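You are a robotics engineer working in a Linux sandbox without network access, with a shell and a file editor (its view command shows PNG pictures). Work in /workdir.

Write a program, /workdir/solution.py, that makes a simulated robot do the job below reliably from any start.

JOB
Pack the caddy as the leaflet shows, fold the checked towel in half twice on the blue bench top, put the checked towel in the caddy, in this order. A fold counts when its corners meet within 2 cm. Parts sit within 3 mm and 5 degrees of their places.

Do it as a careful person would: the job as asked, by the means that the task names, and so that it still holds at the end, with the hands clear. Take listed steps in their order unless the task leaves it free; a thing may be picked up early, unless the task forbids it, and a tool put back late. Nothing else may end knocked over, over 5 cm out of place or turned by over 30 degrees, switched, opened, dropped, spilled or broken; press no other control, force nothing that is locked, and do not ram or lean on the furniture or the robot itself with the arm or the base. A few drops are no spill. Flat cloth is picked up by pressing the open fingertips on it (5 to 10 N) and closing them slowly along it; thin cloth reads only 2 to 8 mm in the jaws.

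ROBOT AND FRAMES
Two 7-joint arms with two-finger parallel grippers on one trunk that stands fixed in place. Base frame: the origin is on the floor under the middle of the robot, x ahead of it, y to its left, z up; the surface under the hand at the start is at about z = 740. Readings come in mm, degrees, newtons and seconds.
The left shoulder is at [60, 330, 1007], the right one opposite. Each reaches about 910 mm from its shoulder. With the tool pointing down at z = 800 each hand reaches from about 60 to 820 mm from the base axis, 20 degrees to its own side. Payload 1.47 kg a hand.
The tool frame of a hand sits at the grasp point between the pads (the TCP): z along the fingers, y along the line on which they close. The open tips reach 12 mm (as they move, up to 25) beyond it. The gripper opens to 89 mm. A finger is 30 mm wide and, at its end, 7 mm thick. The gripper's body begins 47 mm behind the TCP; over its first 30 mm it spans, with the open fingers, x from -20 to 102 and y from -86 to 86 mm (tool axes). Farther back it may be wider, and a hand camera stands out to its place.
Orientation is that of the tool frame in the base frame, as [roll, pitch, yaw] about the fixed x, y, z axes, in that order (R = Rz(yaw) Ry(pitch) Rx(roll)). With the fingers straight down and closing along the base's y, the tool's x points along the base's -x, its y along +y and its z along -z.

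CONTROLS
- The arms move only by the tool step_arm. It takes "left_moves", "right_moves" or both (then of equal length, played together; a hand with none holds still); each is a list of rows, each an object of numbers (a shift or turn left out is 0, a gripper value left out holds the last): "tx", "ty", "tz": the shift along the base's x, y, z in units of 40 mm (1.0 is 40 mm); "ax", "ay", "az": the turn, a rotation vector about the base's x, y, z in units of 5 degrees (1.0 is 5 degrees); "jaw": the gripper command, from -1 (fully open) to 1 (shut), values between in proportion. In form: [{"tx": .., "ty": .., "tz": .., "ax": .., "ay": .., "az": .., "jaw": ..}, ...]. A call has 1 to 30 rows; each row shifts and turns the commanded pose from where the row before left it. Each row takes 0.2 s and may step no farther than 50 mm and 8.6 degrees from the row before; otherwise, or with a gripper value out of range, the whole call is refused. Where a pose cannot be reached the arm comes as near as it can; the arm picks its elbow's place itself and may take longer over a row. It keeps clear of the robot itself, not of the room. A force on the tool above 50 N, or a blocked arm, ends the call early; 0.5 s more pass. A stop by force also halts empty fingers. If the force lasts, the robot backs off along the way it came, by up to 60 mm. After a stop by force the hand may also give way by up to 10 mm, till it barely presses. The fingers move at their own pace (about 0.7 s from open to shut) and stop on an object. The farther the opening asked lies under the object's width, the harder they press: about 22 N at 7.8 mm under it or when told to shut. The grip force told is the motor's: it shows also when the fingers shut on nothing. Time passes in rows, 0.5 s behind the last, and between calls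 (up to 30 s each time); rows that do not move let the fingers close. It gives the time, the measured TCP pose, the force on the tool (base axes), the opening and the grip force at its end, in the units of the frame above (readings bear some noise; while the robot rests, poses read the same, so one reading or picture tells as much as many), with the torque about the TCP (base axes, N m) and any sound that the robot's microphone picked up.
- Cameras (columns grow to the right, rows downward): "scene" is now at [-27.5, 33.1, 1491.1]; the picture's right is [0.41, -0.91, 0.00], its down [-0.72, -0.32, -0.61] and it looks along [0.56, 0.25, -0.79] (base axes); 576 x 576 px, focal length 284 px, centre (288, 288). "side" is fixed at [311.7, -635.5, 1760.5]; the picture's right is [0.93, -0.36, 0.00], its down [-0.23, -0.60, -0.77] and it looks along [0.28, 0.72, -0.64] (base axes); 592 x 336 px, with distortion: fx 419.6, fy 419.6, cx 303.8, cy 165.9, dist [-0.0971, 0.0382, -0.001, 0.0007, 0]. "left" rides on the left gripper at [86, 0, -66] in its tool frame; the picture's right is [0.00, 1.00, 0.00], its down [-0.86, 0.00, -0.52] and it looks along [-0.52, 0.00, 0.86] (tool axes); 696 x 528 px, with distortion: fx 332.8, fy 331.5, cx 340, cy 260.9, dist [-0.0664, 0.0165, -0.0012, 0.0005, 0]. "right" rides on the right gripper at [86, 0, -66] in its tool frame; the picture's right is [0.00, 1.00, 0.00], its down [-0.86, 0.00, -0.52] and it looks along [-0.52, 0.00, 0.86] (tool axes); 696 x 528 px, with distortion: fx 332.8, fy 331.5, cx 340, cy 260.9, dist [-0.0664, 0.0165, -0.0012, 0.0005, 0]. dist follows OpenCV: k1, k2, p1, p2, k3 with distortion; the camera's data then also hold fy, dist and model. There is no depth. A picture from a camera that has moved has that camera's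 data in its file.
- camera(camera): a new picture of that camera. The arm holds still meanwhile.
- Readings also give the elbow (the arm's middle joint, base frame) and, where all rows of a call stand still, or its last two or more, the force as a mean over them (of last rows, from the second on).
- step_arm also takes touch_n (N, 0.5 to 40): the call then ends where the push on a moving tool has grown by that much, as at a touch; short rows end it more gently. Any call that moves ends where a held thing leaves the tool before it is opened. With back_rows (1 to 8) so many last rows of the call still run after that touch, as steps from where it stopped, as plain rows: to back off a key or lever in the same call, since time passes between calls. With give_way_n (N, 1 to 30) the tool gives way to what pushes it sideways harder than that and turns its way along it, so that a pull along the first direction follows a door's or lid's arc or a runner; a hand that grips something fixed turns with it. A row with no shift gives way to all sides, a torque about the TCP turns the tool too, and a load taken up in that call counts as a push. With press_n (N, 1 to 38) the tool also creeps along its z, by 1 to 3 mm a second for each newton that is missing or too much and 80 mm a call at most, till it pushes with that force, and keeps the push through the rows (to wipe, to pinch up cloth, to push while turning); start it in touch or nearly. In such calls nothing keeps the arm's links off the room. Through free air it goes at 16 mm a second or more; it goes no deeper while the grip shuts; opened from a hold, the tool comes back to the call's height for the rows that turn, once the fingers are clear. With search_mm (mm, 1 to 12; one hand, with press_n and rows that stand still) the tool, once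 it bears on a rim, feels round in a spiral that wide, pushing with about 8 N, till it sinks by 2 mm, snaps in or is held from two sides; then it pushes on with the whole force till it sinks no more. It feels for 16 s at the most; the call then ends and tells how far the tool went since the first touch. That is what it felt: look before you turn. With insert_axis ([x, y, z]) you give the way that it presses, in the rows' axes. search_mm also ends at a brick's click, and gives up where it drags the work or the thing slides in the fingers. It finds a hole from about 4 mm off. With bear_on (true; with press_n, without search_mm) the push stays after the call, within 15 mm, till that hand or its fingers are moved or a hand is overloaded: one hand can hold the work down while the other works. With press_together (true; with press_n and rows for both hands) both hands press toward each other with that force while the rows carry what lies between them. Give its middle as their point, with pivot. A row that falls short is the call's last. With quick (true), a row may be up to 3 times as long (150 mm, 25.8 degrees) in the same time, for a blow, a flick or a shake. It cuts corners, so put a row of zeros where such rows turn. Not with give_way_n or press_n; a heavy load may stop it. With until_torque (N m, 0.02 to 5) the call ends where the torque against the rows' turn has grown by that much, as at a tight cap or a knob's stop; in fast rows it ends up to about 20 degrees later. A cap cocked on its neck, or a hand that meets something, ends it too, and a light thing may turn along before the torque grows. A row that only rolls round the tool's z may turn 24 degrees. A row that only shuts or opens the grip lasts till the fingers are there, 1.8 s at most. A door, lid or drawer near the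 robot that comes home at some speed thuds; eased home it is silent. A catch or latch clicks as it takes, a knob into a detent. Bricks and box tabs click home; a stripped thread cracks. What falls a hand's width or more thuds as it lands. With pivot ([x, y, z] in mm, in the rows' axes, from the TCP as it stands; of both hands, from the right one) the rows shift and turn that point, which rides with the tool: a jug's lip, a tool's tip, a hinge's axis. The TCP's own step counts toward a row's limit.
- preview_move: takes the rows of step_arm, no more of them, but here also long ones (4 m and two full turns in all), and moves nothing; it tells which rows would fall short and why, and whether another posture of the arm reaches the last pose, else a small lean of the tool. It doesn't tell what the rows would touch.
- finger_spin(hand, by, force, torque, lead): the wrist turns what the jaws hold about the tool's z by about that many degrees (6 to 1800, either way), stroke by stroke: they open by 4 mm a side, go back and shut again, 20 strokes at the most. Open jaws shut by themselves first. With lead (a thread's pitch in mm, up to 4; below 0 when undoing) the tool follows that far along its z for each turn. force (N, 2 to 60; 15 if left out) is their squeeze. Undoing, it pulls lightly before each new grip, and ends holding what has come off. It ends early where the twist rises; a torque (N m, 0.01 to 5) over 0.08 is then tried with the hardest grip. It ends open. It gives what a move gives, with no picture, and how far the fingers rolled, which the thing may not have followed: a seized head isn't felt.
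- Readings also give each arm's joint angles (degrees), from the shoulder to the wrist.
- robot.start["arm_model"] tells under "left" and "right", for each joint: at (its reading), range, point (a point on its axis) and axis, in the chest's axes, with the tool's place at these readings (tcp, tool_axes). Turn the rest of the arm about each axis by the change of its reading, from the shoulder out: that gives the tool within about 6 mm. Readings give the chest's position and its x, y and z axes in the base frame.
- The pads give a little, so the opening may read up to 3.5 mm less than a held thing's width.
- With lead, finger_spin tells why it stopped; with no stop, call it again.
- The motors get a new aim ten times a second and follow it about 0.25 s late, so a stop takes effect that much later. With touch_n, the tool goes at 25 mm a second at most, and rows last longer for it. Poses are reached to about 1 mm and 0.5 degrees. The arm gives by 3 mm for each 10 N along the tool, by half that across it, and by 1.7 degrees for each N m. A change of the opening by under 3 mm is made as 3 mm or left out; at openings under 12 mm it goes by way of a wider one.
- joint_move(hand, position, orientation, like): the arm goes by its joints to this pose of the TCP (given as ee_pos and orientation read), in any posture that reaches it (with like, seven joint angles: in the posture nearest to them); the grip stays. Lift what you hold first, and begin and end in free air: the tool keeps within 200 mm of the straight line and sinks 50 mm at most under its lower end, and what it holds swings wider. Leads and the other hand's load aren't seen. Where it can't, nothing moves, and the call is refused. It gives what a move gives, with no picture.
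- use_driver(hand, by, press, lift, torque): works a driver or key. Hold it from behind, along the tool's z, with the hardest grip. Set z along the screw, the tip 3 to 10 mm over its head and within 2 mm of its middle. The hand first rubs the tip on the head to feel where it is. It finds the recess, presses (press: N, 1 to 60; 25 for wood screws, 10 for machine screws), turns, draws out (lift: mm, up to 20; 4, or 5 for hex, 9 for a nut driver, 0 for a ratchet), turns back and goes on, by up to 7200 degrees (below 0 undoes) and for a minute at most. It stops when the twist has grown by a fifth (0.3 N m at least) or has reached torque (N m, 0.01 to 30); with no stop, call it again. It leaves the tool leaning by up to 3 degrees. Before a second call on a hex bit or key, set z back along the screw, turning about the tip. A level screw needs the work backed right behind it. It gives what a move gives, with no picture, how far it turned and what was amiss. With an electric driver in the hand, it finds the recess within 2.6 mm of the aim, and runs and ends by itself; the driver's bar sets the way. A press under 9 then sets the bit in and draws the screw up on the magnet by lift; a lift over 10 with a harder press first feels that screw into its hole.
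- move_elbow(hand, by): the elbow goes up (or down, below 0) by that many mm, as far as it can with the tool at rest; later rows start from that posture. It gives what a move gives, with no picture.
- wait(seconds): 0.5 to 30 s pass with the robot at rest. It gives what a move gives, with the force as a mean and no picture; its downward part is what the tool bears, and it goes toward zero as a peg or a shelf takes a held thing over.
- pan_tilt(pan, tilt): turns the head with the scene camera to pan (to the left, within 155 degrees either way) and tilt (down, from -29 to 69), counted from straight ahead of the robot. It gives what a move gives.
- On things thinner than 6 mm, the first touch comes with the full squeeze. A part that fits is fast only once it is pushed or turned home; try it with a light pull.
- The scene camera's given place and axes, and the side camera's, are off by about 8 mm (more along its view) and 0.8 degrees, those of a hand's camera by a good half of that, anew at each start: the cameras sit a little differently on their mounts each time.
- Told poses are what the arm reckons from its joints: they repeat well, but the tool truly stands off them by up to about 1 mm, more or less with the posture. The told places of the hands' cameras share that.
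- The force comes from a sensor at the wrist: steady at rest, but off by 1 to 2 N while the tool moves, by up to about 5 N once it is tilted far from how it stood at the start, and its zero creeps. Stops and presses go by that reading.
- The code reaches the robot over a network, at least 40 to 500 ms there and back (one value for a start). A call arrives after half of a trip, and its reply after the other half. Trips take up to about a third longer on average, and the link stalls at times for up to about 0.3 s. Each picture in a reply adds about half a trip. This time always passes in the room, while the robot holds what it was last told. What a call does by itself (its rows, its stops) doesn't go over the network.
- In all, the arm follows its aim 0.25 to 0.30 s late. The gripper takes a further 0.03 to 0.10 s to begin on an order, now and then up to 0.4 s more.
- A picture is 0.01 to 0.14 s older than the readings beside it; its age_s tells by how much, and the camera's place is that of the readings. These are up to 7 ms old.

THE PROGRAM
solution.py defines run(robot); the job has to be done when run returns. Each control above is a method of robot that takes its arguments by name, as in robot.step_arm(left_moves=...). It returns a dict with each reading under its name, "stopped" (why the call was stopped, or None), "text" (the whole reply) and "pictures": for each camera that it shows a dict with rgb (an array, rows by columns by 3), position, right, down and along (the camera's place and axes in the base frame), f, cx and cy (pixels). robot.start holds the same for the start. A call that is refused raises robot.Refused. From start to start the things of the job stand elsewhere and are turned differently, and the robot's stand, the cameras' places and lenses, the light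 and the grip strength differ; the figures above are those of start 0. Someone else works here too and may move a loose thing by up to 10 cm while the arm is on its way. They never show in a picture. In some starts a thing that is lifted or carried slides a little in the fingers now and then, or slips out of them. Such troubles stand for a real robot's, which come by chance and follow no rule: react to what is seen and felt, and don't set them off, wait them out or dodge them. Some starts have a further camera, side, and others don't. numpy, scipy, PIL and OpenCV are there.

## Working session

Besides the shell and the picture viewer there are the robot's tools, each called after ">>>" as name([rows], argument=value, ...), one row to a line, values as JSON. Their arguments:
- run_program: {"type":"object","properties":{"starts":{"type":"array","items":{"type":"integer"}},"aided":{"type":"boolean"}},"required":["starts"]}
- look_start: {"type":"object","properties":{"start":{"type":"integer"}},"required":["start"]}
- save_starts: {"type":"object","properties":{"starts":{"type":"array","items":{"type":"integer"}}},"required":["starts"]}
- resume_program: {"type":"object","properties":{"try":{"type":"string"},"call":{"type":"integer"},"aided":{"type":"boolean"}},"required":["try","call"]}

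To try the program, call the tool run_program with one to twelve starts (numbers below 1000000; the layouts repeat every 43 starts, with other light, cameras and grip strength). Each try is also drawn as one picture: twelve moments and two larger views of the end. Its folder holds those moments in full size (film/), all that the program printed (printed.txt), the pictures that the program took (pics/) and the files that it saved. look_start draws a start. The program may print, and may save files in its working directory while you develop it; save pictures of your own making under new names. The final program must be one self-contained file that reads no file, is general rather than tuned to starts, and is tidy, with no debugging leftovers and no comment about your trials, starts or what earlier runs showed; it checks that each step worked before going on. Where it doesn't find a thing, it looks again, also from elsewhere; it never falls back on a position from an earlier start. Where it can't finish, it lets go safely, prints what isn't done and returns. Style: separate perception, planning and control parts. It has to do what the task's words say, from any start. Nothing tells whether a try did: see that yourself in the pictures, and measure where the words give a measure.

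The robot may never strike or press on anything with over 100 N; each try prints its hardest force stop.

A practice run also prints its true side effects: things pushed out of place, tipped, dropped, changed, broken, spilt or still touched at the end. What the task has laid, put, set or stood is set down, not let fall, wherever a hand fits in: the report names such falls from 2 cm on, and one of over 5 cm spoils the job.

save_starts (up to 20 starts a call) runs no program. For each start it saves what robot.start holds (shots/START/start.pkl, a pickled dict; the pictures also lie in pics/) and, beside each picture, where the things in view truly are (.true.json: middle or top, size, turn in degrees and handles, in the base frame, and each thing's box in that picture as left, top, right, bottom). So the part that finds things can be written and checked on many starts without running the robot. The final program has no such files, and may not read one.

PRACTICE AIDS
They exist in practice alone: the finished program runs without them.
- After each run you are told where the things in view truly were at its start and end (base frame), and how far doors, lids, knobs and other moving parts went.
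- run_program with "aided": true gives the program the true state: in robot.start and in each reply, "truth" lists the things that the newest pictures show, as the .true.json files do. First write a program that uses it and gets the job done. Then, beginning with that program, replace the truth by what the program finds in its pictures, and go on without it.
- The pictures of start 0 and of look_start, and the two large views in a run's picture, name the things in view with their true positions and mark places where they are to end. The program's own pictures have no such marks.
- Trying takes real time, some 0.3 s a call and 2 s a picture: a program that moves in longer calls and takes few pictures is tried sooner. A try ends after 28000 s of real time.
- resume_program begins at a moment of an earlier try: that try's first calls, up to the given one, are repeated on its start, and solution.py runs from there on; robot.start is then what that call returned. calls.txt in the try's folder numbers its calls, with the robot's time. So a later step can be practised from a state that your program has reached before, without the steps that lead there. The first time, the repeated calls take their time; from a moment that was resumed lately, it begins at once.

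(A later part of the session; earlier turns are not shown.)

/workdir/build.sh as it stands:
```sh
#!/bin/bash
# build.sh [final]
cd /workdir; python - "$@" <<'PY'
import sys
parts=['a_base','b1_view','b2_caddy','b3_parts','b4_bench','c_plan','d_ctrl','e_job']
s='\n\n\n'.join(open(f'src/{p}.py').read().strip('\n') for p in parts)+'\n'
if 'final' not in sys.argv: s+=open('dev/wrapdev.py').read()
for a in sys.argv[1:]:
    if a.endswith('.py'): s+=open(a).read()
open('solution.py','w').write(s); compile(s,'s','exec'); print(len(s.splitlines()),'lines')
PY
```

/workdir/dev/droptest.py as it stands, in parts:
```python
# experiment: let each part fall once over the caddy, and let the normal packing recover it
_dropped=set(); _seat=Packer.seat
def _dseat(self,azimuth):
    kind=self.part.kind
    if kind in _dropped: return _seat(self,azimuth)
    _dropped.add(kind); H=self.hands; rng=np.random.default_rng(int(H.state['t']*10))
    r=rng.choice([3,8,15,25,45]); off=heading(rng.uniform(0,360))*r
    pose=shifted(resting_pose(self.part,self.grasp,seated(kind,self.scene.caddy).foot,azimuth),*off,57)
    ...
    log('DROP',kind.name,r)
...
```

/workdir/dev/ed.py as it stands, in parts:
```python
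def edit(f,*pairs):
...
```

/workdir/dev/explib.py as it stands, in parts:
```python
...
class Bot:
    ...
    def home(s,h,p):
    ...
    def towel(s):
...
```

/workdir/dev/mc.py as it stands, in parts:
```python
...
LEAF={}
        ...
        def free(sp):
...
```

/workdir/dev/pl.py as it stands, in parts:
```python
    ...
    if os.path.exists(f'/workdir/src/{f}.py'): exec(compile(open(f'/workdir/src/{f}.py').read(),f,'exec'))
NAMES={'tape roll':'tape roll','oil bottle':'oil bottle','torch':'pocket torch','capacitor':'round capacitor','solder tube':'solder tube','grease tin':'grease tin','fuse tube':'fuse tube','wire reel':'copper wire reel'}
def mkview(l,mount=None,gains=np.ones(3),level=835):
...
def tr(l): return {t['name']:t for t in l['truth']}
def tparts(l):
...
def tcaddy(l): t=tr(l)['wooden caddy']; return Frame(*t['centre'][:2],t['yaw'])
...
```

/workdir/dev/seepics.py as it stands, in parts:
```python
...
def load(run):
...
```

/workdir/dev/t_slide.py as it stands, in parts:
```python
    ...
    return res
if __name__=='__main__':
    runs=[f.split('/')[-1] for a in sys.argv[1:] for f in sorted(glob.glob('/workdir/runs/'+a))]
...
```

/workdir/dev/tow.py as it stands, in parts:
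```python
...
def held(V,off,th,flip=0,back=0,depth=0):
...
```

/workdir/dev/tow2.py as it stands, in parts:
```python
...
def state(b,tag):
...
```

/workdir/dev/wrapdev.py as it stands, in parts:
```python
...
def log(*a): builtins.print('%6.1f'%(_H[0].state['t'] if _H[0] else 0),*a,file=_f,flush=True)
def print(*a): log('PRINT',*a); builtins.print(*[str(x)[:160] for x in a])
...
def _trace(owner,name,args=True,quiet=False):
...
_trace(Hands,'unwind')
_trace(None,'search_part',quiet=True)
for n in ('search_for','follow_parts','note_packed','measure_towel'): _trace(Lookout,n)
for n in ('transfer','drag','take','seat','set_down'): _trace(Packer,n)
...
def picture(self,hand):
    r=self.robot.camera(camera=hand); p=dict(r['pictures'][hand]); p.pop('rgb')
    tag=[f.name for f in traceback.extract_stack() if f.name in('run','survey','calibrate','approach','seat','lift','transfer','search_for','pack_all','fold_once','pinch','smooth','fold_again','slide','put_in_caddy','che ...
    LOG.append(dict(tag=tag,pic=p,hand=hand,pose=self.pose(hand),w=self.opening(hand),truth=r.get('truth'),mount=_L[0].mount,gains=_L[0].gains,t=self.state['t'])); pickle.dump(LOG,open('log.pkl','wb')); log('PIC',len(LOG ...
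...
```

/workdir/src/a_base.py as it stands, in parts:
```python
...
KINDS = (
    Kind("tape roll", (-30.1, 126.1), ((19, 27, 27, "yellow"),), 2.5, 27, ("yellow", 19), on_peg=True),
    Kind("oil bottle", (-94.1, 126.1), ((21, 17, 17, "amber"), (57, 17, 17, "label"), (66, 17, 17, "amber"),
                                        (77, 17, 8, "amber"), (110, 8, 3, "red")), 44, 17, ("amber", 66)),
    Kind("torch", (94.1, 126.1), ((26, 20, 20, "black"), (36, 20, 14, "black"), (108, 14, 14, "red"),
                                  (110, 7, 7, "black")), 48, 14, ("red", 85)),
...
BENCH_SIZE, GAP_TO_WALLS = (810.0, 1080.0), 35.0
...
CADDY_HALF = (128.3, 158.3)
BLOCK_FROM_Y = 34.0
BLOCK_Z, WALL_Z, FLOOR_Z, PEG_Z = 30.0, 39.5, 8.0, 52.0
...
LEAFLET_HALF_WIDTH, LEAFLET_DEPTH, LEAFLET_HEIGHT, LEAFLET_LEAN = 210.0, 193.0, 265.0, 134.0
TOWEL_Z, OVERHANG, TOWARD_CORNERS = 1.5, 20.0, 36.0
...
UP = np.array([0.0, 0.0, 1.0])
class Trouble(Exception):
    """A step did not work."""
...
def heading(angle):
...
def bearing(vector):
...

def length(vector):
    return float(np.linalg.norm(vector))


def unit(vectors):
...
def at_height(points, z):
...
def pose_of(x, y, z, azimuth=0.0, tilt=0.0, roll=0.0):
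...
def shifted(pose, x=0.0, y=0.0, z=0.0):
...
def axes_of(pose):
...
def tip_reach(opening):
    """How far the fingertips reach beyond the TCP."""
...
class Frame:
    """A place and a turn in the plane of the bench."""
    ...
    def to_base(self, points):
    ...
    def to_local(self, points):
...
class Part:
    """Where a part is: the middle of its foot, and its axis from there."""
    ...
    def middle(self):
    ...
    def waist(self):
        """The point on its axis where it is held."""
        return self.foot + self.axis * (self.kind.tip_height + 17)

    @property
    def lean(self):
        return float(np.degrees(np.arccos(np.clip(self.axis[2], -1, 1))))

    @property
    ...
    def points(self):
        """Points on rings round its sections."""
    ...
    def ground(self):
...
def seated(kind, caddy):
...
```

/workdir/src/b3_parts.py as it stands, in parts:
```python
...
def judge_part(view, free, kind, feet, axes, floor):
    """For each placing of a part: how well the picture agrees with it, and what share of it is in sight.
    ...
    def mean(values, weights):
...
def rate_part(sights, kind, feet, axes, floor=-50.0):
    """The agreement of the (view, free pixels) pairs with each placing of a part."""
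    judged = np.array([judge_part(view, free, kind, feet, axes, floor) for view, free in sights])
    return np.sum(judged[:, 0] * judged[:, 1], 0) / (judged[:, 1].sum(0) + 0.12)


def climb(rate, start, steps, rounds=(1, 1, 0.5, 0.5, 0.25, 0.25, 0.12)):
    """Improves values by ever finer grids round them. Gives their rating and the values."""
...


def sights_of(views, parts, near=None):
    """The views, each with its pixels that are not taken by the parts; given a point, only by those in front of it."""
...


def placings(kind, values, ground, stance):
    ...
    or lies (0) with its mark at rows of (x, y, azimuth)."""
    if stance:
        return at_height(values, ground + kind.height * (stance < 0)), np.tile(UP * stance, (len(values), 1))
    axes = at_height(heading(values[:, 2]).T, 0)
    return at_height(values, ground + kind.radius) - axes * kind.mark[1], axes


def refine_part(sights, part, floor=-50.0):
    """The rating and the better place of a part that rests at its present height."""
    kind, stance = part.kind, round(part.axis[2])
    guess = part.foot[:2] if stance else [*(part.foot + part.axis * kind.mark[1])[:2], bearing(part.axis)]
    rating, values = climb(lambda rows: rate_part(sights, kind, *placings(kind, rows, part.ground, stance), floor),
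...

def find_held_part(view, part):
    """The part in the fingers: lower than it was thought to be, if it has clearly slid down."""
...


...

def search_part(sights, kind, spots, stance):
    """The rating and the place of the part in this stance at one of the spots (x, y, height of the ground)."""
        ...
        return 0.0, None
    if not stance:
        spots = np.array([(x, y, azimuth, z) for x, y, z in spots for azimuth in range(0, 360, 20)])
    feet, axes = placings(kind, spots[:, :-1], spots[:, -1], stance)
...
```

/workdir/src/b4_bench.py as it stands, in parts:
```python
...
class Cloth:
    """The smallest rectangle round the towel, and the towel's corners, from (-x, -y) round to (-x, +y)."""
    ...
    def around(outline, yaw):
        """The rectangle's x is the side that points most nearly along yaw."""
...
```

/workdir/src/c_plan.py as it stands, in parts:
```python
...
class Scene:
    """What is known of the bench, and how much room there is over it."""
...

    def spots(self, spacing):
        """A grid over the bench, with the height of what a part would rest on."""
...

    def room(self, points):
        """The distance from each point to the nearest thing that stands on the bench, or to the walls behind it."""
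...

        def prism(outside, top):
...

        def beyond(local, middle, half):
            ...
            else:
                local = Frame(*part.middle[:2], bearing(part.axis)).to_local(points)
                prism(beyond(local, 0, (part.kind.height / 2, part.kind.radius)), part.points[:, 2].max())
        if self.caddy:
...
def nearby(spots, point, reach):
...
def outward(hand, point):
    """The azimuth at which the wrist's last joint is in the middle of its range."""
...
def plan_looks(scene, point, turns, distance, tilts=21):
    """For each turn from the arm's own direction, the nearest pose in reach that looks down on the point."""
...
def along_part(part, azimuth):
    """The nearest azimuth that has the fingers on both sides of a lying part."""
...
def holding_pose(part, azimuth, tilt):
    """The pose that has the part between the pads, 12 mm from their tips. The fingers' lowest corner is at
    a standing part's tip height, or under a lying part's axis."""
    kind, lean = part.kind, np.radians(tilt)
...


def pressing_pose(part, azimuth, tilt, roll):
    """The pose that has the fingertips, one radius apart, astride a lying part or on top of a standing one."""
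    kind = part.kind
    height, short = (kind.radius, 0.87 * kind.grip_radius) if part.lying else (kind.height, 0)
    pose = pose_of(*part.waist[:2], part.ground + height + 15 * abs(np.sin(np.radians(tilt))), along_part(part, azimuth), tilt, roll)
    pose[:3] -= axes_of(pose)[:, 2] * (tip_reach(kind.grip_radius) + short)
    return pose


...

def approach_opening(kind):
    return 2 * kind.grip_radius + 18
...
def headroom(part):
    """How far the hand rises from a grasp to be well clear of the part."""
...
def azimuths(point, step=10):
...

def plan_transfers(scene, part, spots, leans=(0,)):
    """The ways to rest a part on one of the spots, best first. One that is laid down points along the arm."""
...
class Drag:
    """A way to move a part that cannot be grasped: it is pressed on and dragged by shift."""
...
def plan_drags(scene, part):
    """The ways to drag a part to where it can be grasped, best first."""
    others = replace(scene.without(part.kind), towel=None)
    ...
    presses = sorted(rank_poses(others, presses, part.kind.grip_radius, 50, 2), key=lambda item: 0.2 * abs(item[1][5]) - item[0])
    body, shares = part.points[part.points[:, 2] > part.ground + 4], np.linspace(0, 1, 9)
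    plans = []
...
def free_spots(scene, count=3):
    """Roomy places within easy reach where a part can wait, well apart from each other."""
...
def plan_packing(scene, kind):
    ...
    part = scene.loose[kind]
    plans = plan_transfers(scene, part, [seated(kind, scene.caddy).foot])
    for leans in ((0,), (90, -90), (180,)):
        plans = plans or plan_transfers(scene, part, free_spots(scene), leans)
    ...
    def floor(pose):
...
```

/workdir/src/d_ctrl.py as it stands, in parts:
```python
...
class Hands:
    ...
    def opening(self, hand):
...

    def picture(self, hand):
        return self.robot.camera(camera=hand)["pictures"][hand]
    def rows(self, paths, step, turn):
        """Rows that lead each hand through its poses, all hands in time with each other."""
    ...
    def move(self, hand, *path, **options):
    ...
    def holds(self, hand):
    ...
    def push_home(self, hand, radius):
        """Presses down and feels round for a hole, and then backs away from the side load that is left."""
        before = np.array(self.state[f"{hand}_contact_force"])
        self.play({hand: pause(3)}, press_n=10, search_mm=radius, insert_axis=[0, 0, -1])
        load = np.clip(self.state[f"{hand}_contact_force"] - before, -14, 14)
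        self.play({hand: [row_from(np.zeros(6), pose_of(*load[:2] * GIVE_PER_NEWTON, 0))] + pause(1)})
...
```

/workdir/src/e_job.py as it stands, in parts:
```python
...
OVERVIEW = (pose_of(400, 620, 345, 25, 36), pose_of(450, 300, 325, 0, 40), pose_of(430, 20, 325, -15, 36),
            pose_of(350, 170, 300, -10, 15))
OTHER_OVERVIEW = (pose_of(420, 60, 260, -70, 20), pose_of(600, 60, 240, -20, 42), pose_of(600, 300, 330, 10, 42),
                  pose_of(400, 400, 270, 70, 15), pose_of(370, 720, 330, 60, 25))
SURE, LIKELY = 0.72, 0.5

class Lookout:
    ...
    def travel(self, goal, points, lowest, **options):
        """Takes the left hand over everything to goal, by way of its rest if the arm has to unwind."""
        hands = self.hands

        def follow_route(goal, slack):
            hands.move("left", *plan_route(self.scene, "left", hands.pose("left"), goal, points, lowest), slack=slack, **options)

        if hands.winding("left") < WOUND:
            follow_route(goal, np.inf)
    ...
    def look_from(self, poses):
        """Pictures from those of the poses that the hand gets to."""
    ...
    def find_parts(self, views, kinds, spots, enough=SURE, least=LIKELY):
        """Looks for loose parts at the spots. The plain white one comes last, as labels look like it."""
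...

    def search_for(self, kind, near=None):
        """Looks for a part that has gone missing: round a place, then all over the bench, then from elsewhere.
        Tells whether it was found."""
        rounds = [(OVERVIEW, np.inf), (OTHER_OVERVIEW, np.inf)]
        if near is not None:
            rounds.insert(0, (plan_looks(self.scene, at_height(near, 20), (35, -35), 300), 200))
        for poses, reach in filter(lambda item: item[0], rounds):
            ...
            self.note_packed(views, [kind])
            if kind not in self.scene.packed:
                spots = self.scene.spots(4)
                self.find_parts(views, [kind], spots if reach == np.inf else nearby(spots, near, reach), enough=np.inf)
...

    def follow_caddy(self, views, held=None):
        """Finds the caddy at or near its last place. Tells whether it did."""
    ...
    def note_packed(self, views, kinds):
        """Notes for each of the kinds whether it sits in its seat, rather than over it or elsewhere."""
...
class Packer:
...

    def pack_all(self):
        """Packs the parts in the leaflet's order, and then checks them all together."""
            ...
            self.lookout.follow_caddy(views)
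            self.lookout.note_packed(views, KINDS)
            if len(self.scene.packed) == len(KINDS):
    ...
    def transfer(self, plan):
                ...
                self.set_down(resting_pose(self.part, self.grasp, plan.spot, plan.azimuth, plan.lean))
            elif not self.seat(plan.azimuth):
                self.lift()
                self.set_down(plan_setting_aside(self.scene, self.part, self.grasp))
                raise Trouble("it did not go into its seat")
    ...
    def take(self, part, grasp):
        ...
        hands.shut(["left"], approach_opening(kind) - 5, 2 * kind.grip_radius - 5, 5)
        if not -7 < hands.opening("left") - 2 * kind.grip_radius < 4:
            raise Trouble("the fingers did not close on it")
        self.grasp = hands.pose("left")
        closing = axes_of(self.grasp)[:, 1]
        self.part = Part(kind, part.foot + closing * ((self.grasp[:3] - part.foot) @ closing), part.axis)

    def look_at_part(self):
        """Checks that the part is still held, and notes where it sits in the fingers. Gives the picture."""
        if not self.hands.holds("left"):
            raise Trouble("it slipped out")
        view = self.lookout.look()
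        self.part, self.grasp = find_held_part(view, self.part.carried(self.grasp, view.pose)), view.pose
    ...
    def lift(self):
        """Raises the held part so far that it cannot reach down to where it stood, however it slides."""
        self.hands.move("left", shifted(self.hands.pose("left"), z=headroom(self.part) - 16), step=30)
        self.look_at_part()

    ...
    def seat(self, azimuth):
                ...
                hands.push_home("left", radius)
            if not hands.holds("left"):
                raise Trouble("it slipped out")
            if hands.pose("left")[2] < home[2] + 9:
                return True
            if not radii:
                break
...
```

```bash
cd /workdir/dev; cat > t_askew.py <<'E'
from pl import *
import sys,re
from multiprocessing import Pool
def climb2(rate, start, steps, rounds=(1, 1, 0.5, 0.5, 0.25, 0.25, 0.12)):
    grid = np.array(list(product((0, -1, 1, -2, 2)[:5 if len(steps) < 4 else 3], repeat=len(steps)))) * steps
    for share in rounds:
        ratings = rate(start + grid * share)
        start = start + grid[np.argmax(ratings)] * share
    return ratings.max(), start
def refine_askew(sights, part, floor):
    kind, square = part.kind, np.linalg.svd(part.axis[None])[2][1:]
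    def placed(rows):
        axes = Rotation.from_rotvec(rows[:, 3:] @ square, degrees=True).apply(part.axis)
        return rows[:, :3] - axes * kind.height / 2, axes
    rating, values = climb2(lambda rows: rate_part(sights, kind, *placed(rows), floor), np.array([*part.middle, 0, 0]), (2.5, 2.5, 4, 7, 7),(1,1,1,.6,.6,.3,.3,.15))
    feet, axes = placed(values[None])
    return rating, Part(kind, feet[0], axes[0])
def search_askew(sights, part, floor):
    kind=part.kind; mark=part.foot+part.axis*kind.mark[1]
    line=unit(np.mean([v.position for v,_ in sights],0)-mark)
    marks=np.array([mark+line*d+(x,y,0) for d in range(-24,25,8) for x in (-6,0,6) for y in (-6,0,6)])
    axes=np.array([(*heading(a)*np.sin(np.radians(l)),np.cos(np.radians(l))) for l in (20,38,56,74,110,130,150) for a in range(0,360,30)])
    marks,axes=np.repeat(marks,len(axes),0),np.tile(axes,(len(marks),1))
    feet=marks-axes*kind.mark[1]
    ratings=rate_part(sights,kind,feet,axes,floor); res=[]
    for _ in range(3):
        b=np.argmax(ratings); res.append(refine_askew(sights,Part(kind,feet[b],axes[b]),floor)); ratings[axes@axes[b]>.85]=-1
    return max(res,key=lambda r:r[0])
KN={k.name:k for k in KINDS}
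def job(a):
    run,idx,name=a; L=load(run); kind=KN[name]; l=L[idx[0]]
    views=[mkview(L[i],L[i]['mount'],L[i]['gains']) for i in idx]; cad=tcaddy(l); T=tr(l)[NAMES[name]]
    others=[p for k,p in tparts(l).items() if k!=kind]; part=seated(kind,cad); sights=sights_of(views,others,part.middle)
    r0,f0=refine_part(sights,part,BLOCK_Z); r1,f1=refine_part(sights,Part(kind,part.foot+UP*22),BLOCK_Z)
    t=time.time(); r2,f2=search_askew(sights,f0 if r0>r1 else f1,BLOCK_Z); t=time.time()-t
    return '%s %s %s true %d° z%d | seat %.2f (%.1f) perch %.2f free %.2f gain %.2f lean %d err %s %.1fs'%(run[1:].replace('_start',':'),idx,name[:4],T['tilt'],T['centre'][2]-835,r0,length(f0.foot-part.foot),r1,r2,r2-r0,f2.lean,(f2.middle-np.array(T['centre'])+UP*835).round().astype(int).tolist(),t)
if __name__=='__main__':
    J=[]
    for run,name,lo,hi in [('057_start101','tape roll',9,29),('057_start101','wire reel',67,70),('057_start102','tape roll',9,24),('057_start105','grease tin',55,76),('057_start106','grease tin',78,100),('057_start106','wire reel',90,130)]:
        L=load(run); i=lo; n=0
        while i<=hi and n<6:
            l=L[i]
            if l['tag'] in('search_for','pack_all') and i+1<len(L) and L[i+1]['tag']==l['tag']: idx=[i,i+1]
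            elif l['tag'] in('transfer','approach'): idx=[i]
            else: i+=1; continue
            i+=len(idx); T=tr(l).get(NAMES[name])
            if T and length(np.array(T['centre'][:2])-l['pose'][:2])<(15 if len(idx)==1 else 110): J.append((run,idx,name)); n+=1
    with Pool(8) as P: print('\n'.join(P.map(job,J)))
E
nproc; OMP_NUM_THREADS=1 ./py t_askew.py
```

```text
2
57:101 [9, 10] tape true 38° z53 | seat 0.28 (5.3) perch 0.23 free 1.10 gain 0.83 lean 138 err [0, 0, 6] 3.7s
57:101 [11] tape true 38° z53 | seat 0.27 (5.1) perch 0.42 free 0.79 gain 0.53 lean 55 err [2, -2, -7] 2.1s
57:101 [14] tape true 22° z54 | seat 0.46 (7.3) perch 0.73 free 1.03 gain 0.57 lean 23 err [1, -1, -3] 2.3s
57:101 [15, 16] tape true 22° z54 | seat 0.96 (3.3) perch 1.10 free 1.16 gain 0.20 lean 6 err [1, 1, 1] 3.9s
57:101 [17] tape true 22° z54 | seat 0.42 (4.0) perch 0.68 free 1.01 gain 0.59 lean 29 err [0, -2, -5] 2.3s
57:101 [20] tape true 23° z54 | seat 0.44 (4.3) perch 0.73 free 1.08 gain 0.64 lean 22 err [1, 0, -1] 2.1s
57:101 [67, 68] wire true 34° z47 | seat 0.45 (2.5) perch 0.34 free 1.10 gain 0.65 lean 30 err [0, 0, -2] 6.3s
57:101 [69, 70] wire true 34° z47 | seat 0.47 (2.1) perch 0.41 free 1.06 gain 0.59 lean 29 err [-1, 0, -1] 5.6s
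57:102 [9, 10] tape true 39° z54 | seat 1.11 (9.9) perch 1.09 free 1.20 gain 0.09 lean 9 err [0, 1, -3] 3.7s
57:102 [11] tape true 39° z54 | seat 0.37 (4.1) perch 0.71 free 1.06 gain 0.69 lean 142 err [-2, -1, -2] 1.4s
57:102 [15] tape true 29° z54 | seat 0.51 (5.9) perch 0.63 free 0.99 gain 0.48 lean 28 err [0, 0, -1] 1.9s
57:102 [16, 17] tape true 29° z54 | seat 1.04 (4.9) perch 1.16 free 1.22 gain 0.18 lean 9 err [1, 1, 0] 2.6s
57:102 [18] tape true 29° z54 | seat 0.52 (10.0) perch 0.57 free 0.96 gain 0.44 lean 29 err [0, 0, -1] 2.0s
57:102 [21] tape true 38° z54 | seat 0.16 (2.8) perch 0.15 free 0.35 gain 0.19 lean 83 err [-7, -17, -29] 1.5s
57:105 [55, 56] grea true 66° z47 | seat 0.67 (3.2) perch 0.73 free 0.87 gain 0.21 lean 74 err [2, 2, -26] 3.4s
57:105 [57] grea true 66° z47 | seat 0.65 (6.2) perch 0.53 free 1.12 gain 0.47 lean 85 err [-4, 18, -43] 2.4s
57:105 [58, 59] grea true 66° z47 | seat 0.70 (4.0) perch 0.71 free 0.90 gain 0.20 lean 95 err [0, 7, -32] 3.7s
57:106 [78, 79] grea true 46° z46 | seat 0.56 (1.0) perch 0.53 free 1.25 gain 0.70 lean 98 err [-19, -6, -43] 4.1s
57:106 [90, 91] grea true 46° z46 | seat 0.44 (7.0) perch 0.35 free 1.09 gain 0.65 lean 17 err [-18, -8, -45] 3.7s
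57:106 [92, 93] grea true 46° z46 | seat 0.55 (5.9) perch 0.51 free 1.06 gain 0.52 lean 19 err [-17, -8, -45] 3.0s
57:106 [94, 95] grea true 46° z46 | seat 0.39 (4.6) perch 0.44 free 0.95 gain 0.56 lean 43 err [-1, 0, -2] 3.5s
57:106 [90, 91] wire true 48° z47 | seat 0.43 (1.7) perch 0.39 free 1.12 gain 0.68 lean 49 err [-1, 1, -4] 3.8s
57:106 [92, 93] wire true 48° z47 | seat 0.44 (2.8) perch 0.49 free 1.14 gain 0.69 lean 49 err [0, 2, -10] 3.3s
57:106 [94, 95] wire true 48° z47 | seat 0.47 (5.1) perch 0.49 free 1.02 gain 0.55 lean 128 err [0, 1, -4] 3.0s
57:106 [101, 102] wire true 48° z47 | seat 0.45 (6.7) perch 0.50 free 1.02 gain 0.57 lean 127 err [1, 0, -1] 2.5s
57:106 [108, 109] wire true 48° z47 | seat 0.46 (5.0) perch 0.49 free 1.03 gain 0.57 lean 128 err [0, 1, -3] 1.9s
57:106 [115, 116] wire true 48° z47 | seat 0.47 (4.6) perch 0.51 free 1.02 gain 0.55 lean 128 err [0, 1, -3] 2.0s
```

```bash
cd /workdir/dev; cat > t_seatrate.py <<'E'
from pl import *
import sys,re
R={}
for f in sorted(glob.glob('/workdir/runs/056*')):
    lines=open(f+'/log.txt').read().split('\n'); tag=''
    for i,l in enumerate(lines):
        m=re.search(r'PIC \d+ (\w+)',l)
        if m: tag=m.group(1)
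        if '> note_packed' in l:
            j=i+1
            while 'refine_part' in lines[j] and 'refine_part' in lines[j+1]:
                a=re.search(r'\(([-\d.]+) (\w+)',lines[j]); b=re.search(r'\(([-\d.]+)',lines[j+1])
                R.setdefault((tag,a.group(2)),[]).append((float(a.group(1)),float(b.group(1)))); j+=2
for k,v in sorted(R.items()):
    v=np.array(v); print(k,' '.join('%d'%(x*100) for x in np.sort(v[:,0])),'| min diff %.2f'%(v[:,0]-v[:,1]).min())
E
./py t_seatrate.py
```

```text
('pack_all', 'capa') 112 112 112 112 112 112 114 119 120 121 122 124 | min diff 0.24
('pack_all', 'fuse') 85 85 86 87 88 89 91 92 92 98 101 101 | min diff 0.13
('pack_all', 'grea') 73 86 95 99 99 100 101 102 103 103 104 106 | min diff 0.13
('pack_all', 'oil') 63 64 64 65 66 66 68 69 69 71 72 72 | min diff 0.09
('pack_all', 'sold') 75 84 86 86 87 88 89 90 91 91 97 99 | min diff 0.14
('pack_all', 'tape') 72 92 114 115 118 119 119 119 119 119 120 121 | min diff 0.12
('pack_all', 'torc') 87 87 88 90 90 92 94 101 103 105 105 107 | min diff 0.24
('pack_all', 'wire') 89 108 109 109 111 113 113 115 118 119 120 122 | min diff 0.13
('search_for', 'grea') 0 21 | min diff 0.00
('search_for', 'tape') 13 | min diff 0.02
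('search_for', 'torc') 0 | min diff 0.00
('search_for', 'wire') 0 38 38 | min diff 0.00
('transfer', 'capa') 64 69 70 70 70 72 73 76 77 82 86 93 | min diff 0.25
('transfer', 'fuse') 70 73 75 75 79 79 80 80 81 86 91 103 | min diff 0.30
('transfer', 'grea') 80 90 90 97 97 99 103 103 104 106 106 106 | min diff 0.27
('transfer', 'oil') 59 60 60 61 61 63 65 65 65 66 67 70 | min diff 0.04
('transfer', 'sold') 62 65 65 66 67 67 67 70 76 80 84 89 | min diff 0.29
('transfer', 'tape') 93 93 94 98 98 99 99 101 101 102 102 103 | min diff 0.44
('transfer', 'torc') 86 86 88 89 90 91 91 91 93 95 96 99 | min diff 0.31
('transfer', 'wire') 81 102 104 105 105 109 111 111 112 112 112 115 | min diff 0.31
```

```bash
cd /workdir; cp -r src /workdir/dev/src_bak_057; grep -n "lying\|\.lean\|placings\|refine_part" src/*.py | grep -v '"""' | cut -c1-170; cat dev/ed.py; cat dev/t_lay.py | head -30; cat dev/mc.py | head -50
```

```text
src/a_base.py:208:    def lying(self):
src/a_base.py:209:        return 45 < self.lean < 135
src/a_base.py:221:        return self.middle[2] - (self.kind.radius if self.lying else self.kind.height / 2)
src/b3_parts.py:108:def placings(kind, values, ground, stance):
src/b3_parts.py:117:def refine_part(sights, part, floor=-50.0):
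src/b3_parts.py:121:    rating, values = climb(lambda rows: rate_part(sights, kind, *placings(kind, rows, part.ground, stance), floor),
src/b3_parts.py:123:    feet, axes = placings(kind, values[None], part.ground, stance)
src/b3_parts.py:156:    feet, axes = placings(kind, spots[:, :-1], spots[:, -1], stance)
src/b3_parts.py:161:        results.append(refine_part(sights, Part(kind, feet[best], axes[best])))
src/c_plan.py:61:            if not part.lying:
src/c_plan.py:135:    return azimuth + (bearing(part.axis) - azimuth + 90) % 180 - 90 if part.lying else azimuth
src/c_plan.py:143:    tips = max(3.5, kind.radius - 15) if part.lying else kind.tip_height
src/c_plan.py:152:    height, short = (kind.radius, 0.87 * kind.grip_radius) if part.lying else (kind.height, 0)
src/c_plan.py:178:    return 2 * part.kind.radius + 30 if part.lying else part.kind.height - part.kind.tip_height + 22
src/c_plan.py:198:    return outward("left", part.middle) + np.array([-180, 0, 180]) if part.lying else azimuths(part.foot)
src/c_plan.py:203:    if part.lying or part.ground > 0:
src/c_plan.py:244:    rolls = (0, -14, 14, -28, 28) if part.lying else (0,)
src/c_plan.py:297:            plans = plan_transfers(scene, other, free_spots(scene), (0, 90, -90, 180) if other.lean > 45 else (0,))
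src/e_job.py:156:            if share_in_sight(sights, part) > 0.7 and refine_part(sights, part)[0] < 0.4:
src/e_job.py:165:            rating, found = refine_part(sights, part, BLOCK_Z)
src/e_job.py:166:            perched = refine_part(sights, Part(kind, part.foot + UP * (BLOCK_Z - FLOOR_Z)), BLOCK_Z)[0]
src/e_job.py:251:                self.set_down(resting_pose(self.part, self.grasp, plan.spot, plan.azimuth, plan.lean))
src/e_job.py:288:        rating, found = refine_part(sights_of(views, scene.without(kind).parts, part.middle), scene.loose.get(kind, part))
src/e_job.py:295:        return found if unchanged and found.lying == part.lying else None
def edit(f,*pairs):
    f='/workdir/'+f; s=open(f).read()
    for a,b in pairs:
        if isinstance(a,tuple): i=s.index(a[0]); j=s.index(a[1],i) if a[1] else len(s); s=s[:i]+b+s[j:]
        else: assert a in s,a; s=s.replace(a,b)
    open(f,'w').write(s)
from pl import *
L=pickle.load(open('layouts.pkl','rb'))
for k,(t,corner) in L.items():
    c=Frame(*t['caddy']); out=[]
    for dx,dy,dyaw in ((0,0,0),(15,15,3),(-15,-15,-3),(15,-15,-3),(-15,15,3)):
        cc=Frame(c.x+dx,c.y+dy,c.yaw+dyaw)
        s=Scene(corner=corner,caddy=cc,packed=list(KINDS))
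        try:
            p=plan_packet_laying(s,163); poses=sum(p.values(),[])
            out.append('%d/%d/%d'%(min(reach_to_spare('left',q) for q in poses),s.clearance(poses,hand_points(30),spare=1).min(),poses[0][3]-outward('left',poses[0])))
        except Trouble as e: out.append('NONE')
    print(k,t['caddy'],*out)
from pl import *
import re,sys,collections
from multiprocessing import Pool
L=pickle.load(open('layouts.pkl','rb'))
LEAF={}
for f in glob.glob('/workdir/runs/*/log.txt'):
    m=re.search(r'find_leaflet \([\d.]+ F\(([^)]*)\)',open(f).read())
    if m: LEAF[int(f.split('/')[-2].split('start')[1])%43]=Frame(*eval(m[1]))
def dense(part):
    ac=unit(np.cross(part.axis,[.6,.8,.01])); ring=heading(np.arange(0,360,30)).T@[ac,np.cross(part.axis,ac)]
    return np.concatenate([part.foot+part.axis*(b+(t-b)*s)+ring*(l+(u-l)*s) for b,t,l,u,_ in part.kind.sections for s in np.linspace(0,1,2+int((t-b)/8))])
def case(seed):
    r=np.random.default_rng(seed); k=r.choice(sorted(LEAF)); t,corner=L[k]; n=r.integers(8)
    s=Scene(corner=corner,caddy=Frame(*t['caddy']),leaflet=LEAF[k],towel=Cloth.around(t['towel'],0),packed=list(KINDS[:n]),
            loose={q:Part(q,t['parts'][q.name]) for q in KINDS[n+1:]})
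    kind=KINDS[n]; a=t['parts'][kind.name][:2]; b=s.caddy.to_base(kind.seat); spots=s.spots(4); bare=replace(s,towel=None)
    for _ in range(200):
        p=a+unit(b-a)*min(r.uniform(0,330),length(b-a))+r.normal(0,25,2)
        sp=spots[np.argmin(np.linalg.norm(spots[:,:2]-p,axis=1))]
        lying=r.random()<(0.75 if kind.height>2.3*kind.radius else 0.3 if kind.height>30 else 0)
        ax=at_height(heading(r.uniform(0,360)),0) if lying else UP
        def mk(sp): return Part(kind,sp+UP*kind.radius-ax*kind.height/2,ax) if lying else Part(kind,sp)
        def free(sp):
            q=dense(mk(sp)); q=q[q[:,2]>sp[2]+2]
            g=spots[np.argmin(np.linalg.norm(spots[:,:2]-sp[:2],axis=1))]
            return bare.room(q).min()>0.1 and abs(g[2]-sp[2])<3 and length(g[:2]-sp[:2])<5
        if not free(sp): continue
        if lying:
            side=np.cross(ax,UP)
            for _ in range(int(r.exponential(40)/2)):
                if not free(sp+2*side): break
                sp=sp+2*side
        s.loose[kind]=mk(sp); return s,kind
def trial(seed):
    s,kind=case(seed); part=s.loose[kind]; t0=time.process_time()
    where={0:'bench',1.5:'bench',8:'tray',30:'block'}[round(part.ground*2)/2]
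    try: p=plan_packing(s,kind)[0]; how=type(p).__name__+('' if p.part.kind==kind else '-other')
    except IndexError: how='NONE'
    return seed,where,'lying' if part.lying else 'standing',how,kind.name,time.process_time()-t0
if __name__=='__main__':
    print(len(LEAF),'layouts')
    with Pool() as P: R=P.map(trial,range(int(sys.argv[1])),chunksize=4)
    for k,v in sorted(collections.Counter(x[1:4] for x in R).items()): print(k,v)
    print('max time',max(x[5] for x in R)); print([(x[0],x[1],x[2][0],x[4][:4]) for x in R if x[3]=='NONE'][:40]); pickle.dump(R,open('/tmp/mc.pkl','wb'))
```

```bash
cd /workdir/dev; cat > /tmp/e1.py <<'E'
from ed import edit
edit('src/a_base.py',
('''def length(vector):''','''def leaning(azimuths, leans):
    """Directions that lean from upright toward the azimuths."""
    return at_height((heading(azimuths) * np.sin(np.radians(leans))).T, np.cos(np.radians(leans)))


def length(vector):'''),
('''        """The point on its axis where it is held."""
        return self.foot + self.axis * (self.kind.tip_height + 17)
''','''        """The point on its axis where it is held."""
        return self.middle + self.axis * (self.kind.tip_height + 17 - self.kind.height / 2) * np.sign(95 - self.lean)

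    @property
    def mark(self):
        return self.foot + self.axis * self.kind.mark[1]
'''),
('''    def lying(self):
        return 45 < self.lean < 135
''','''    def standing(self):
        return abs(self.lean - 90) > 80

    @property
    def lying(self):
        return abs(self.lean - 90) < 3

    @property
    def askew(self):
        return not self.standing and not self.lying
'''),
('''        return self.middle[2] - (self.kind.radius if self.lying else self.kind.height / 2)''',
'''        return self.middle[2] - abs(self.axis[2]) * self.kind.height / 2 - length(self.axis[:2]) * self.kind.radius'''))
edit('src/b3_parts.py',
(('def climb(','def sights_of'),'''def climb(rate, steps):
    """Finds the changes that are rated best, by ever finer grids. Gives their rating and the changes."""
    grid = np.array(list(product((0, -1, 1, -2, 2) if len(steps) < 4 else (0, -1.5, 1.5), repeat=len(steps)))) * steps
    best = grid[0]
    for share in (1, 1, 0.5, 0.5, 0.25, 0.25, 0.12):
        ratings = rate(best + grid * share)
        best = best + grid[np.argmax(ratings)] * share
    return ratings.max(), best


'''),
(('def placings(','def find_held_part'),'''def refine_part(sights, part, floor=-50.0, free=False):
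    """The rating and the better place of a part, which keeps its lean and its height unless it is free."""
    kind, steps = part.kind, (2, 2, 5, 5, 3)[:5 if free else 2 if part.standing else 3]

    def placed(changes):
        x, y, turn, lean, z = np.pad(changes, ((0, 0), (0, 5 - len(steps)))).T
        axes = leaning(bearing(part.axis) + turn, part.lean + lean)
        return part.mark + np.column_stack([x, y, z]) - axes * kind.mark[1], axes

    rating, changes = climb(lambda rows: rate_part(sights, kind, *placed(rows), floor), steps)
    feet, axes = placed(changes[None])
    return rating, Part(kind, feet[0], axes[0])


def refine_best(sights, kind, feet, axes, floor=-50.0, free=False):
    """The rating and the place of the best part that comes of refining a few unlike ones among the placings."""
    ratings, results = rate_part(sights, kind, feet, axes, floor), []
    while len(results) < 4 and ratings.max() > 0:
        best = np.argmax(ratings)
        results.append(refine_part(sights, Part(kind, feet[best], axes[best]), floor, free))
        ratings[(np.linalg.norm(feet - feet[best], axis=1) < 14) & (axes @ axes[best] > 0.8)] = 0
    return max(results, key=lambda result: result[0], default=(0.0, None))


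'''),
(('    if not stance:\n        spots = np',None),'''    if stance:
        return refine_best(sights, kind, spots + UP * kind.height * (stance < 0), np.tile(UP * stance, (len(spots), 1)))
    return refine_best(sights, kind, *turned_about(kind, spots + UP * kind.radius, range(0, 360, 20), [90]))


def search_askew(sights, part, floor):
    """The rating and the place of a part that may lean any way, with its mark near the given part's."""
    marks = part.mark + list(product((-8, 0, 8), (-8, 0, 8), range(-27, 28, 9)))
    return refine_best(sights, part.kind, *turned_about(part.kind, marks, range(0, 360, 30), range(18, 163, 18)), floor, free=True)
'''),
('def search_part(sights','''def turned_about(kind, marks, azimuths, leans):
    """Feet and axes of a part with its mark at each of the points, leaning in each of the ways."""
    axes = leaning(*np.array(list(product(azimuths, leans))).T)
    return (marks[:, None] - axes * kind.mark[1]).reshape(-1, 3), np.tile(axes, (len(marks), 1))


def search_part(sights'''),
('''    """The agreement of the (view, free pixels) pairs with each placing of a part."""
    judged = np.array([judge_part(view, free, kind, feet, axes, floor) for view, free in sights])
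    return np.sum(judged[:, 0] * judged[:, 1], 0) / (judged[:, 1].sum(0) + 0.12)''',
'''    """The agreement of the (view, free pixels) pairs with each placing of a part. Most of it has to be above floor."""
    judged = np.array([judge_part(view, free, kind, feet, axes, floor) for view, free in sights])
    above = feet[:, 2] + axes[:, 2] * kind.height / 2 > floor
    return np.sum(judged[:, 0] * judged[:, 1], 0) / (judged[:, 1].sum(0) + 0.12) * above'''))
edit('src/c_plan.py',
('            if not part.lying:\n','            if part.standing:\n'),
('''                local = Frame(*part.middle[:2], bearing(part.axis)).to_local(points)
                prism(beyond(local, 0, (part.kind.height / 2, part.kind.radius)), part.points[:, 2].max())''',
'''                frame, body = Frame(*part.middle[:2], bearing(part.axis)), part.points
                prism(beyond(frame.to_local(points), 0, np.abs(frame.to_local(body)).max(0)), body[:, 2].max())'''),
('''    a standing part's tip height, or under a lying part's axis."""''','''    a standing part's tip height, or else under its waist."""'''),
('''    tips = max(3.5, kind.radius - 15) if part.lying else kind.tip_height
''','''    tips = kind.tip_height if part.standing else max(3.5, part.waist[2] - part.ground - (15 if part.lying else corner + 3))
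'''),
('''    return 2 * part.kind.radius + 30 if part.lying else part.kind.height - part.kind.tip_height + 22''',
'''    standing, lying = part.kind.height - part.kind.tip_height + 22, 2 * part.kind.radius + 30
    return standing if part.standing else lying if part.lying else max(standing, lying)'''),
('''    return outward("left", part.middle) + np.array([-180, 0, 180]) if part.lying else azimuths(part.foot)''',
'''    """The azimuths at which the fingers close nearly square to the part's axis."""
    if part.lying:
        return outward("left", part.middle) + np.array([-180, 0, 180])
    choices = azimuths(part.middle)
    return choices[np.abs(part.axis[:2] @ heading(choices + 90)) < min(0.3, 15 / part.kind.height)]'''),
('    if part.lying or part.ground > 0:','    if not part.standing or part.ground > 0:'),
('''    plans = plan_transfers(scene, part, [seated(kind, scene.caddy).foot])
''','''    plans = [] if part.askew else plan_transfers(scene, part, [seated(kind, scene.caddy).foot])
'''),
('if other.lean > 45 else (0,))','if other.lean > 10 else (0,))'))
E
./py /tmp/e1.py 2>&1 || (cp /tmp/e1.py e1.py; ./py e1.py; rm e1.py); cat py; cat > t_askew_plan.py <<'E'
from mc import *
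def tr1(a):
    k,name,lean,az=a; t,corner=L[k]; kind=next(q for q in KINDS if q.name==name); n=KINDS.index(kind)
    s=Scene(corner=corner,caddy=Frame(*t['caddy']),leaflet=LEAF[k],towel=Cloth.around(t['towel'],0),packed=list(KINDS[:n]),loose={q:Part(q,t['parts'][q.name]) for q in KINDS[n+1:]})
    ax=leaning(np.array(az+s.caddy.yaw),np.array(lean)); mid=at_height(s.caddy.to_base(kind.seat)+(8 if kind.on_peg else 0)*unit(ax[:2]),54. if kind.on_peg else 47.)
    part=s.loose[kind]=Part(kind,mid-ax*kind.height/2,ax)
    for leans in ((0,),(90,-90),(180,)):
        if plan_transfers(s,part,free_spots(s),leans): return a,'ULD'[(0,90,180).index(leans[0])]
    return a,'-'
if __name__=='__main__':
    ks=sorted(LEAF)[::9]
    J=[(k,n,l,az) for n,ls in(('tape roll',(35,)),('grease tin',(40,66,120)),('wire reel',(35,50))) for l in ls for k in ks for az in range(0,360,20)]
    with Pool(2) as P: R=P.map(tr1,J,chunksize=6)
    d=collections.defaultdict(lambda:collections.defaultdict(str))
    for (k,n,l,az),r in R: d[n,l][k]+=r
    for a,b in d.items(): print(a,*b.values())
E
time OMP_NUM_THREADS=1 ./py t_askew_plan.py
```

```text
#!/bin/bash
cd /workdir/dev; PYTHONPATH=/workdir/dev:$PYTHONPATH exec python "$@"
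('tape roll', 35) UUUUUUUUUUUUUUUUUU UUUUUUUUUUUUUUUUUU UUUUUUUUUUUUUUUUUU UUUUUUUUUUUUUUUUUU
('grease tin', 40) U--LLUUU-UUUUUUUUU U-LLUUUU-UUUUUUUUU UULLUUUU-UUUUUUUUU ULLUUUUU-UUUUUUUUU
('grease tin', 66) U--LLUU--UUUUUU-UU U--LLUU--UUUUUU-LU U--LLUU--UUUUUU-UU U--LLLL--UUUUUU-UU
('grease tin', 120) DLLLLLLLLL--LLLL-- LLLLLLLLLL--LLLLL- LLLLLLLLLL--LLLL-- LLLLLLLLLD--LLLL--
('wire reel', 35) UUUUUUUUUUUUUUUUUU UUUUUUULUUUUUUUUUU UUUUUUULUUUUUUUUUU UUUUUUL-UUUUUUUUUU
('wire reel', 50) UL-UUUL-LUUUUUUUUU UU-UULL--UUUUUUUUU UU-UULL--UUU-UUUUU UU-UU---UUUUUUUUUU
real	2m22.962s
user	4m2.960s
sys	0m21.826s
```

```bash
cd /workdir/dev; cat > e1.py <<'E'
from ed import edit
edit('src/c_plan.py',
('''    """The pose that has the fingertips, one radius apart, astride a lying part or on top of a standing one."""
    kind = part.kind
    height, short = (kind.radius, 0.87 * kind.grip_radius) if part.lying else (kind.height, 0)
    pose = pose_of(*part.waist[:2], part.ground + height + 15 * abs(np.sin(np.radians(tilt))), along_part(part, azimuth), tilt, roll)
    pose[:3] -= axes_of(pose)[:, 2] * (tip_reach(kind.grip_radius) + short)
''','''    """The pose that has the fingertips, one radius apart, astride a lying part or on top of any other."""
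    kind, top = part.kind, part.points[part.points[:, 2].argmax()]
    point, short = (part.waist, 0.87 * kind.grip_radius) if part.lying else (top if part.askew else at_height(part.waist, top[2]), 0)
    pose = pose_of(*point + UP * 15 * abs(np.sin(np.radians(tilt))), along_part(part, azimuth), tilt, roll)
    pose[:3] -= axes_of(pose)[:, 2] * (tip_reach(kind.grip_radius) + short)
'''),
('''    """The ways to drag a part to where it can be grasped, best first."""''','''    """The ways to drag a part to where it can be grasped, or the top of one that is askew toward upright, best first."""'''),
('''    body, shares = part.points[''','''    if part.askew:
        return [Drag(score, part, press, at_height(-40 * part.axis, -6)) for score, press in presses]
    body, shares = part.points['''))
edit('src/e_job.py',
(('''            if kind not in self.scene.packed:
                spots = self.scene.spots(4)''','    def follow_caddy'),'''            if kind not in scene.packed:
                spots = scene.spots(4)
                self.find_parts(views, [kind], spots if reach == np.inf else nearby(spots, near, reach), enough=np.inf, least=FAINT)
            if any(self.study(part, views) for part in scene.parts if part.kind == kind):
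                return True
        return False

    def study(self, part, views):
        """Looks closely, and from three sides, at a part that may have come to lean. Tells whether it is there."""
        scene, kind = self.scene, part.kind
        poses = plan_looks(scene, part.middle, (75, 0, -75), 215, (-5, 48, -5))
        views = self.look_from(poses) + views[:3 - len(poses)] if poses else views
        scene.loose.pop(kind, None)
        self.note_packed(views, [kind])
        packed = kind in scene.packed
        floor = BLOCK_Z if packed or scene.ground_at(part.middle) == BLOCK_Z else -50.0
        sights = sights_of(views, [other for other in scene.parts if other.kind != kind], part.middle)
        rating, found = refine_part(sights, seated(kind, scene.caddy) if packed else part, floor)
        free_rating, free = search_askew(sights, found, floor)
        if free_rating > max(rating + 0.13, LIKELY + 0.1) and not (packed and free.lean < 15):
            scene.packed[:] = [other for other in scene.packed if other != kind]
            scene.loose[kind] = replace(free, axis=UP * round(free.axis[2])) if free.standing else free
        elif rating > LIKELY and not packed:
            scene.loose[kind] = found
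        return packed or kind in scene.loose

'''),
('''        rounds = [(OVERVIEW, np.inf), (OTHER_OVERVIEW, np.inf)]
        if near is not None:
            rounds.insert(0, (plan_looks(self.scene,''','''        scene, rounds = self.scene, [(OVERVIEW, np.inf), (OTHER_OVERVIEW, np.inf)]
        if near is not None:
            rounds.insert(0, (plan_looks(scene,'''),
('SURE, LIKELY = 0.72, 0.5','SURE, LIKELY, FAINT = 0.72, 0.5, 0.36'),
('''            self.lookout.note_packed(views, KINDS)''','''            self.lookout.note_packed(views, list(self.scene.packed))'''),
('found.lying == part.lying','abs(found.lean - part.lean) < 1'),
('''        if not -7 < hands.opening("left") - 2 * kind.grip_radius < 4:
            raise Trouble("the fingers did not close on it")
        self.grasp = hands.pose("left")
        closing = axes_of(self.grasp)[:, 1]
        self.part = Part(kind, part.foot + closing * ((self.grasp[:3] - part.foot) @ closing), part.axis)
''','''        self.check_grip(kind, "the fingers did not close on it")
        self.grasp = hands.pose("left")
        closing = axes_of(self.grasp)[:, 1]
        self.part = Part(kind, part.foot + closing * ((self.grasp[:3] - part.foot) @ closing),
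                         unit(part.axis - closing * (part.axis @ closing)))

    def check_grip(self, kind, complaint="it slipped out"):
        if not self.hands.holds("left") or not -7 < self.hands.opening("left") - 2 * kind.grip_radius < 4:
            raise Trouble(complaint)
'''),
('''        if not self.hands.holds("left"):
            raise Trouble("it slipped out")
        view =''','''        self.check_grip(self.part.kind)
        view ='''),
('''        self.hands.move("left", shifted(self.hands.pose("left"), z=headroom(self.part) - 16), step=30)
''','''        hands = self.hands
        before = min(hands.force("left")[2], 0)
        hands.move("left", shifted(hands.pose("left"), z=headroom(self.part) - 16), step=30)
        if hands.force("left")[2] < before - 4:
            raise Trouble("something heavy hangs on it")
'''),
('''            if not hands.holds("left"):
                raise Trouble("it slipped out")
            if hands.pose("left")[2] < home[2] + 9:
                return True
            if not radii:''','''            self.check_grip(kind)
            if hands.pose("left")[2] < home[2] + 9:
                return True
            self.lift()
            if not radii:'''),
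('''            elif not self.seat(plan.azimuth):
                self.lift()
''','''            elif not self.seat(plan.azimuth):
'''))
edit('src/d_ctrl.py',
('''    def picture(self, hand):''','''    def force(self, hand):
        return np.array(self.state[f"{hand}_contact_force"])

    def picture(self, hand):'''),
('''np.array(self.state[f"{hand}_contact_force"])
        self.play''','''self.force(hand)
        self.play'''),
('np.clip(self.state[f"{hand}_contact_force"] - before','np.clip(self.force(hand) - before'))
edit('src/c_plan.py',
(('    def spots(self','    def room('),'''    def ground_at(self, points):
        """The height of what a part would rest on at each point."""
        local = self.caddy.to_local(points)
        on_towel = self.towel and np.all(np.abs(self.towel.frame.to_local(points)) < self.towel.size / 2, -1)
        return np.where(np.all(np.abs(local) < CADDY_HALF, -1), np.where(local[..., 1] > BLOCK_FROM_Y, BLOCK_Z, FLOOR_Z),
                        np.where(on_towel, TOWEL_Z, 0.0))

    def spots(self, spacing):
        """A grid over the bench, in front of the leaflet, at the height of the ground."""
        ticks = (np.arange(low, low + size, spacing) for low, size in zip(self.corner, BENCH_SIZE))
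        grid = np.stack(np.meshgrid(*ticks), -1).reshape(-1, 2)
        local = self.leaflet.to_local(grid)
        return at_height(grid, self.ground_at(grid))[(local[:, 0] < 0) | (np.abs(local[:, 1]) > LEAFLET_HALF_WIDTH)]

'''))
edit('dev/wrapdev.py',("_trace(None,'search_part',quiet=True)","_trace(None,'search_part',quiet=True); _trace(None,'search_askew',quiet=True)"),
("('search_for','follow_parts'","('search_for','study','follow_parts'"),("'transfer','search_for',","'transfer','search_for','study',"))
E
./py e1.py; rm e1.py; grep -h "" /workdir/runs/056_start9[2-4]/log.txt | awk '/> take/{n=0;f=1} f&&/ \. l/{n++; if(n==3||n==4) printf "%s ", $0 ~ /F/ ? substr($0,index($0,"F"),22) : ""; if(n==4){print "";f=0}}' | head -30
```

```text
F [0.1, -0.1, -0.2] w  F [0.0, 0.4, -0.6] w 5 
F [-0.2, -0.2, -0.1] w F [0.1, -0.1, -1.0] w  
F [0.3, -0.2, -0.2] w  F [0.1, -0.1, -1.3] w  
F [-0.1, 0.3, -0.2] w  F [-0.1, 0.1, -0.8] w  
F [-0.3, 0.0, -0.2] w  F [-0.3, -0.1, -1.0] w 
F [-0.1, 0.3, 0.2] w 4 F [-0.4, -0.1, -1.2] w 
F [-0.1, 0.3, -0.3] w  F [0.0, -0.2, -0.4] w  
F [-0.2, 0.4, 0.0] w 4 F [-0.1, 0.4, -2.2] w  
F [0.2, 0.2, 0.4] w 53 F [0.2, -0.1, 0.3] w 5 
F [0.1, 0.2, 0.9] w 33 F [0.3, -0.4, 0.0] w 3 
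F [-0.5, 0.1, -0.1] w  F [0.0, -0.4, -1.2] w  
F [-0.2, -0.2, 0.1] w  F [-0.1, -0.1, -1.0] w 
F [-0.2, -0.1, 0.0] w  F [0.1, 0.2, -0.2] w 2 
F [0.0, -0.3, 0.7] w 4 F [0.2, 0.2, -0.9] w 4 
F [0.0, -0.1, 0.6] w 2 F [0.2, 0.2, 0.3] w 26 
F [0.3, -0.1, 0.6] w 4 F [-0.1, -0.1, -1.2] w 
F [-0.3, -0.3, 0.5] w  F [-0.2, 0.1, 0.4] w 5 
F [-0.5, 0.1, 0.8] w 3 F [-0.6, -0.1, -0.1] w 
F [-0.1, -0.4, 0.3] w  F [-0.2, -0.3, -1.1] w 
F [-0.7, -0.1, 0.1] w  F [-0.6, -0.3, -0.2] w 
F [-0.2, -0.3, 0.4] w  F [-0.2, -0.2, -0.5] w 
F [-1.0, 0.2, 0.4] w 4 F [-0.5, 0.3, -0.9] w  
F [-0.2, -0.2, 0.5] w  F [-0.1, -0.3, 0.1] w  
F [-0.1, -0.2, 0.4] w  F [0.4, -0.3, -1.4] w  
```

```bash
cd /workdir; sed -i 's/before - 4:/before - 4.5:/' src/e_job.py; python - <<'E'
s=open('/workdir/dev/droptest.py').read()
s=s.replace("_dropped=set()","_dropped=[]").replace("if kind in _dropped: return","if _dropped.count(kind)>={'tape roll':1,'grease tin':2,'wire reel':2,'torch':1}.get(kind.name,0): return").replace("_dropped.add(kind)","_dropped.append(kind)").replace("[3,8,15,25,45]","[4,7,10,14]")
open('/workdir/dev/droptest2.py','w').write(s)
E
./build.sh dev/droptest2.py
```

```text
2021 lines
```

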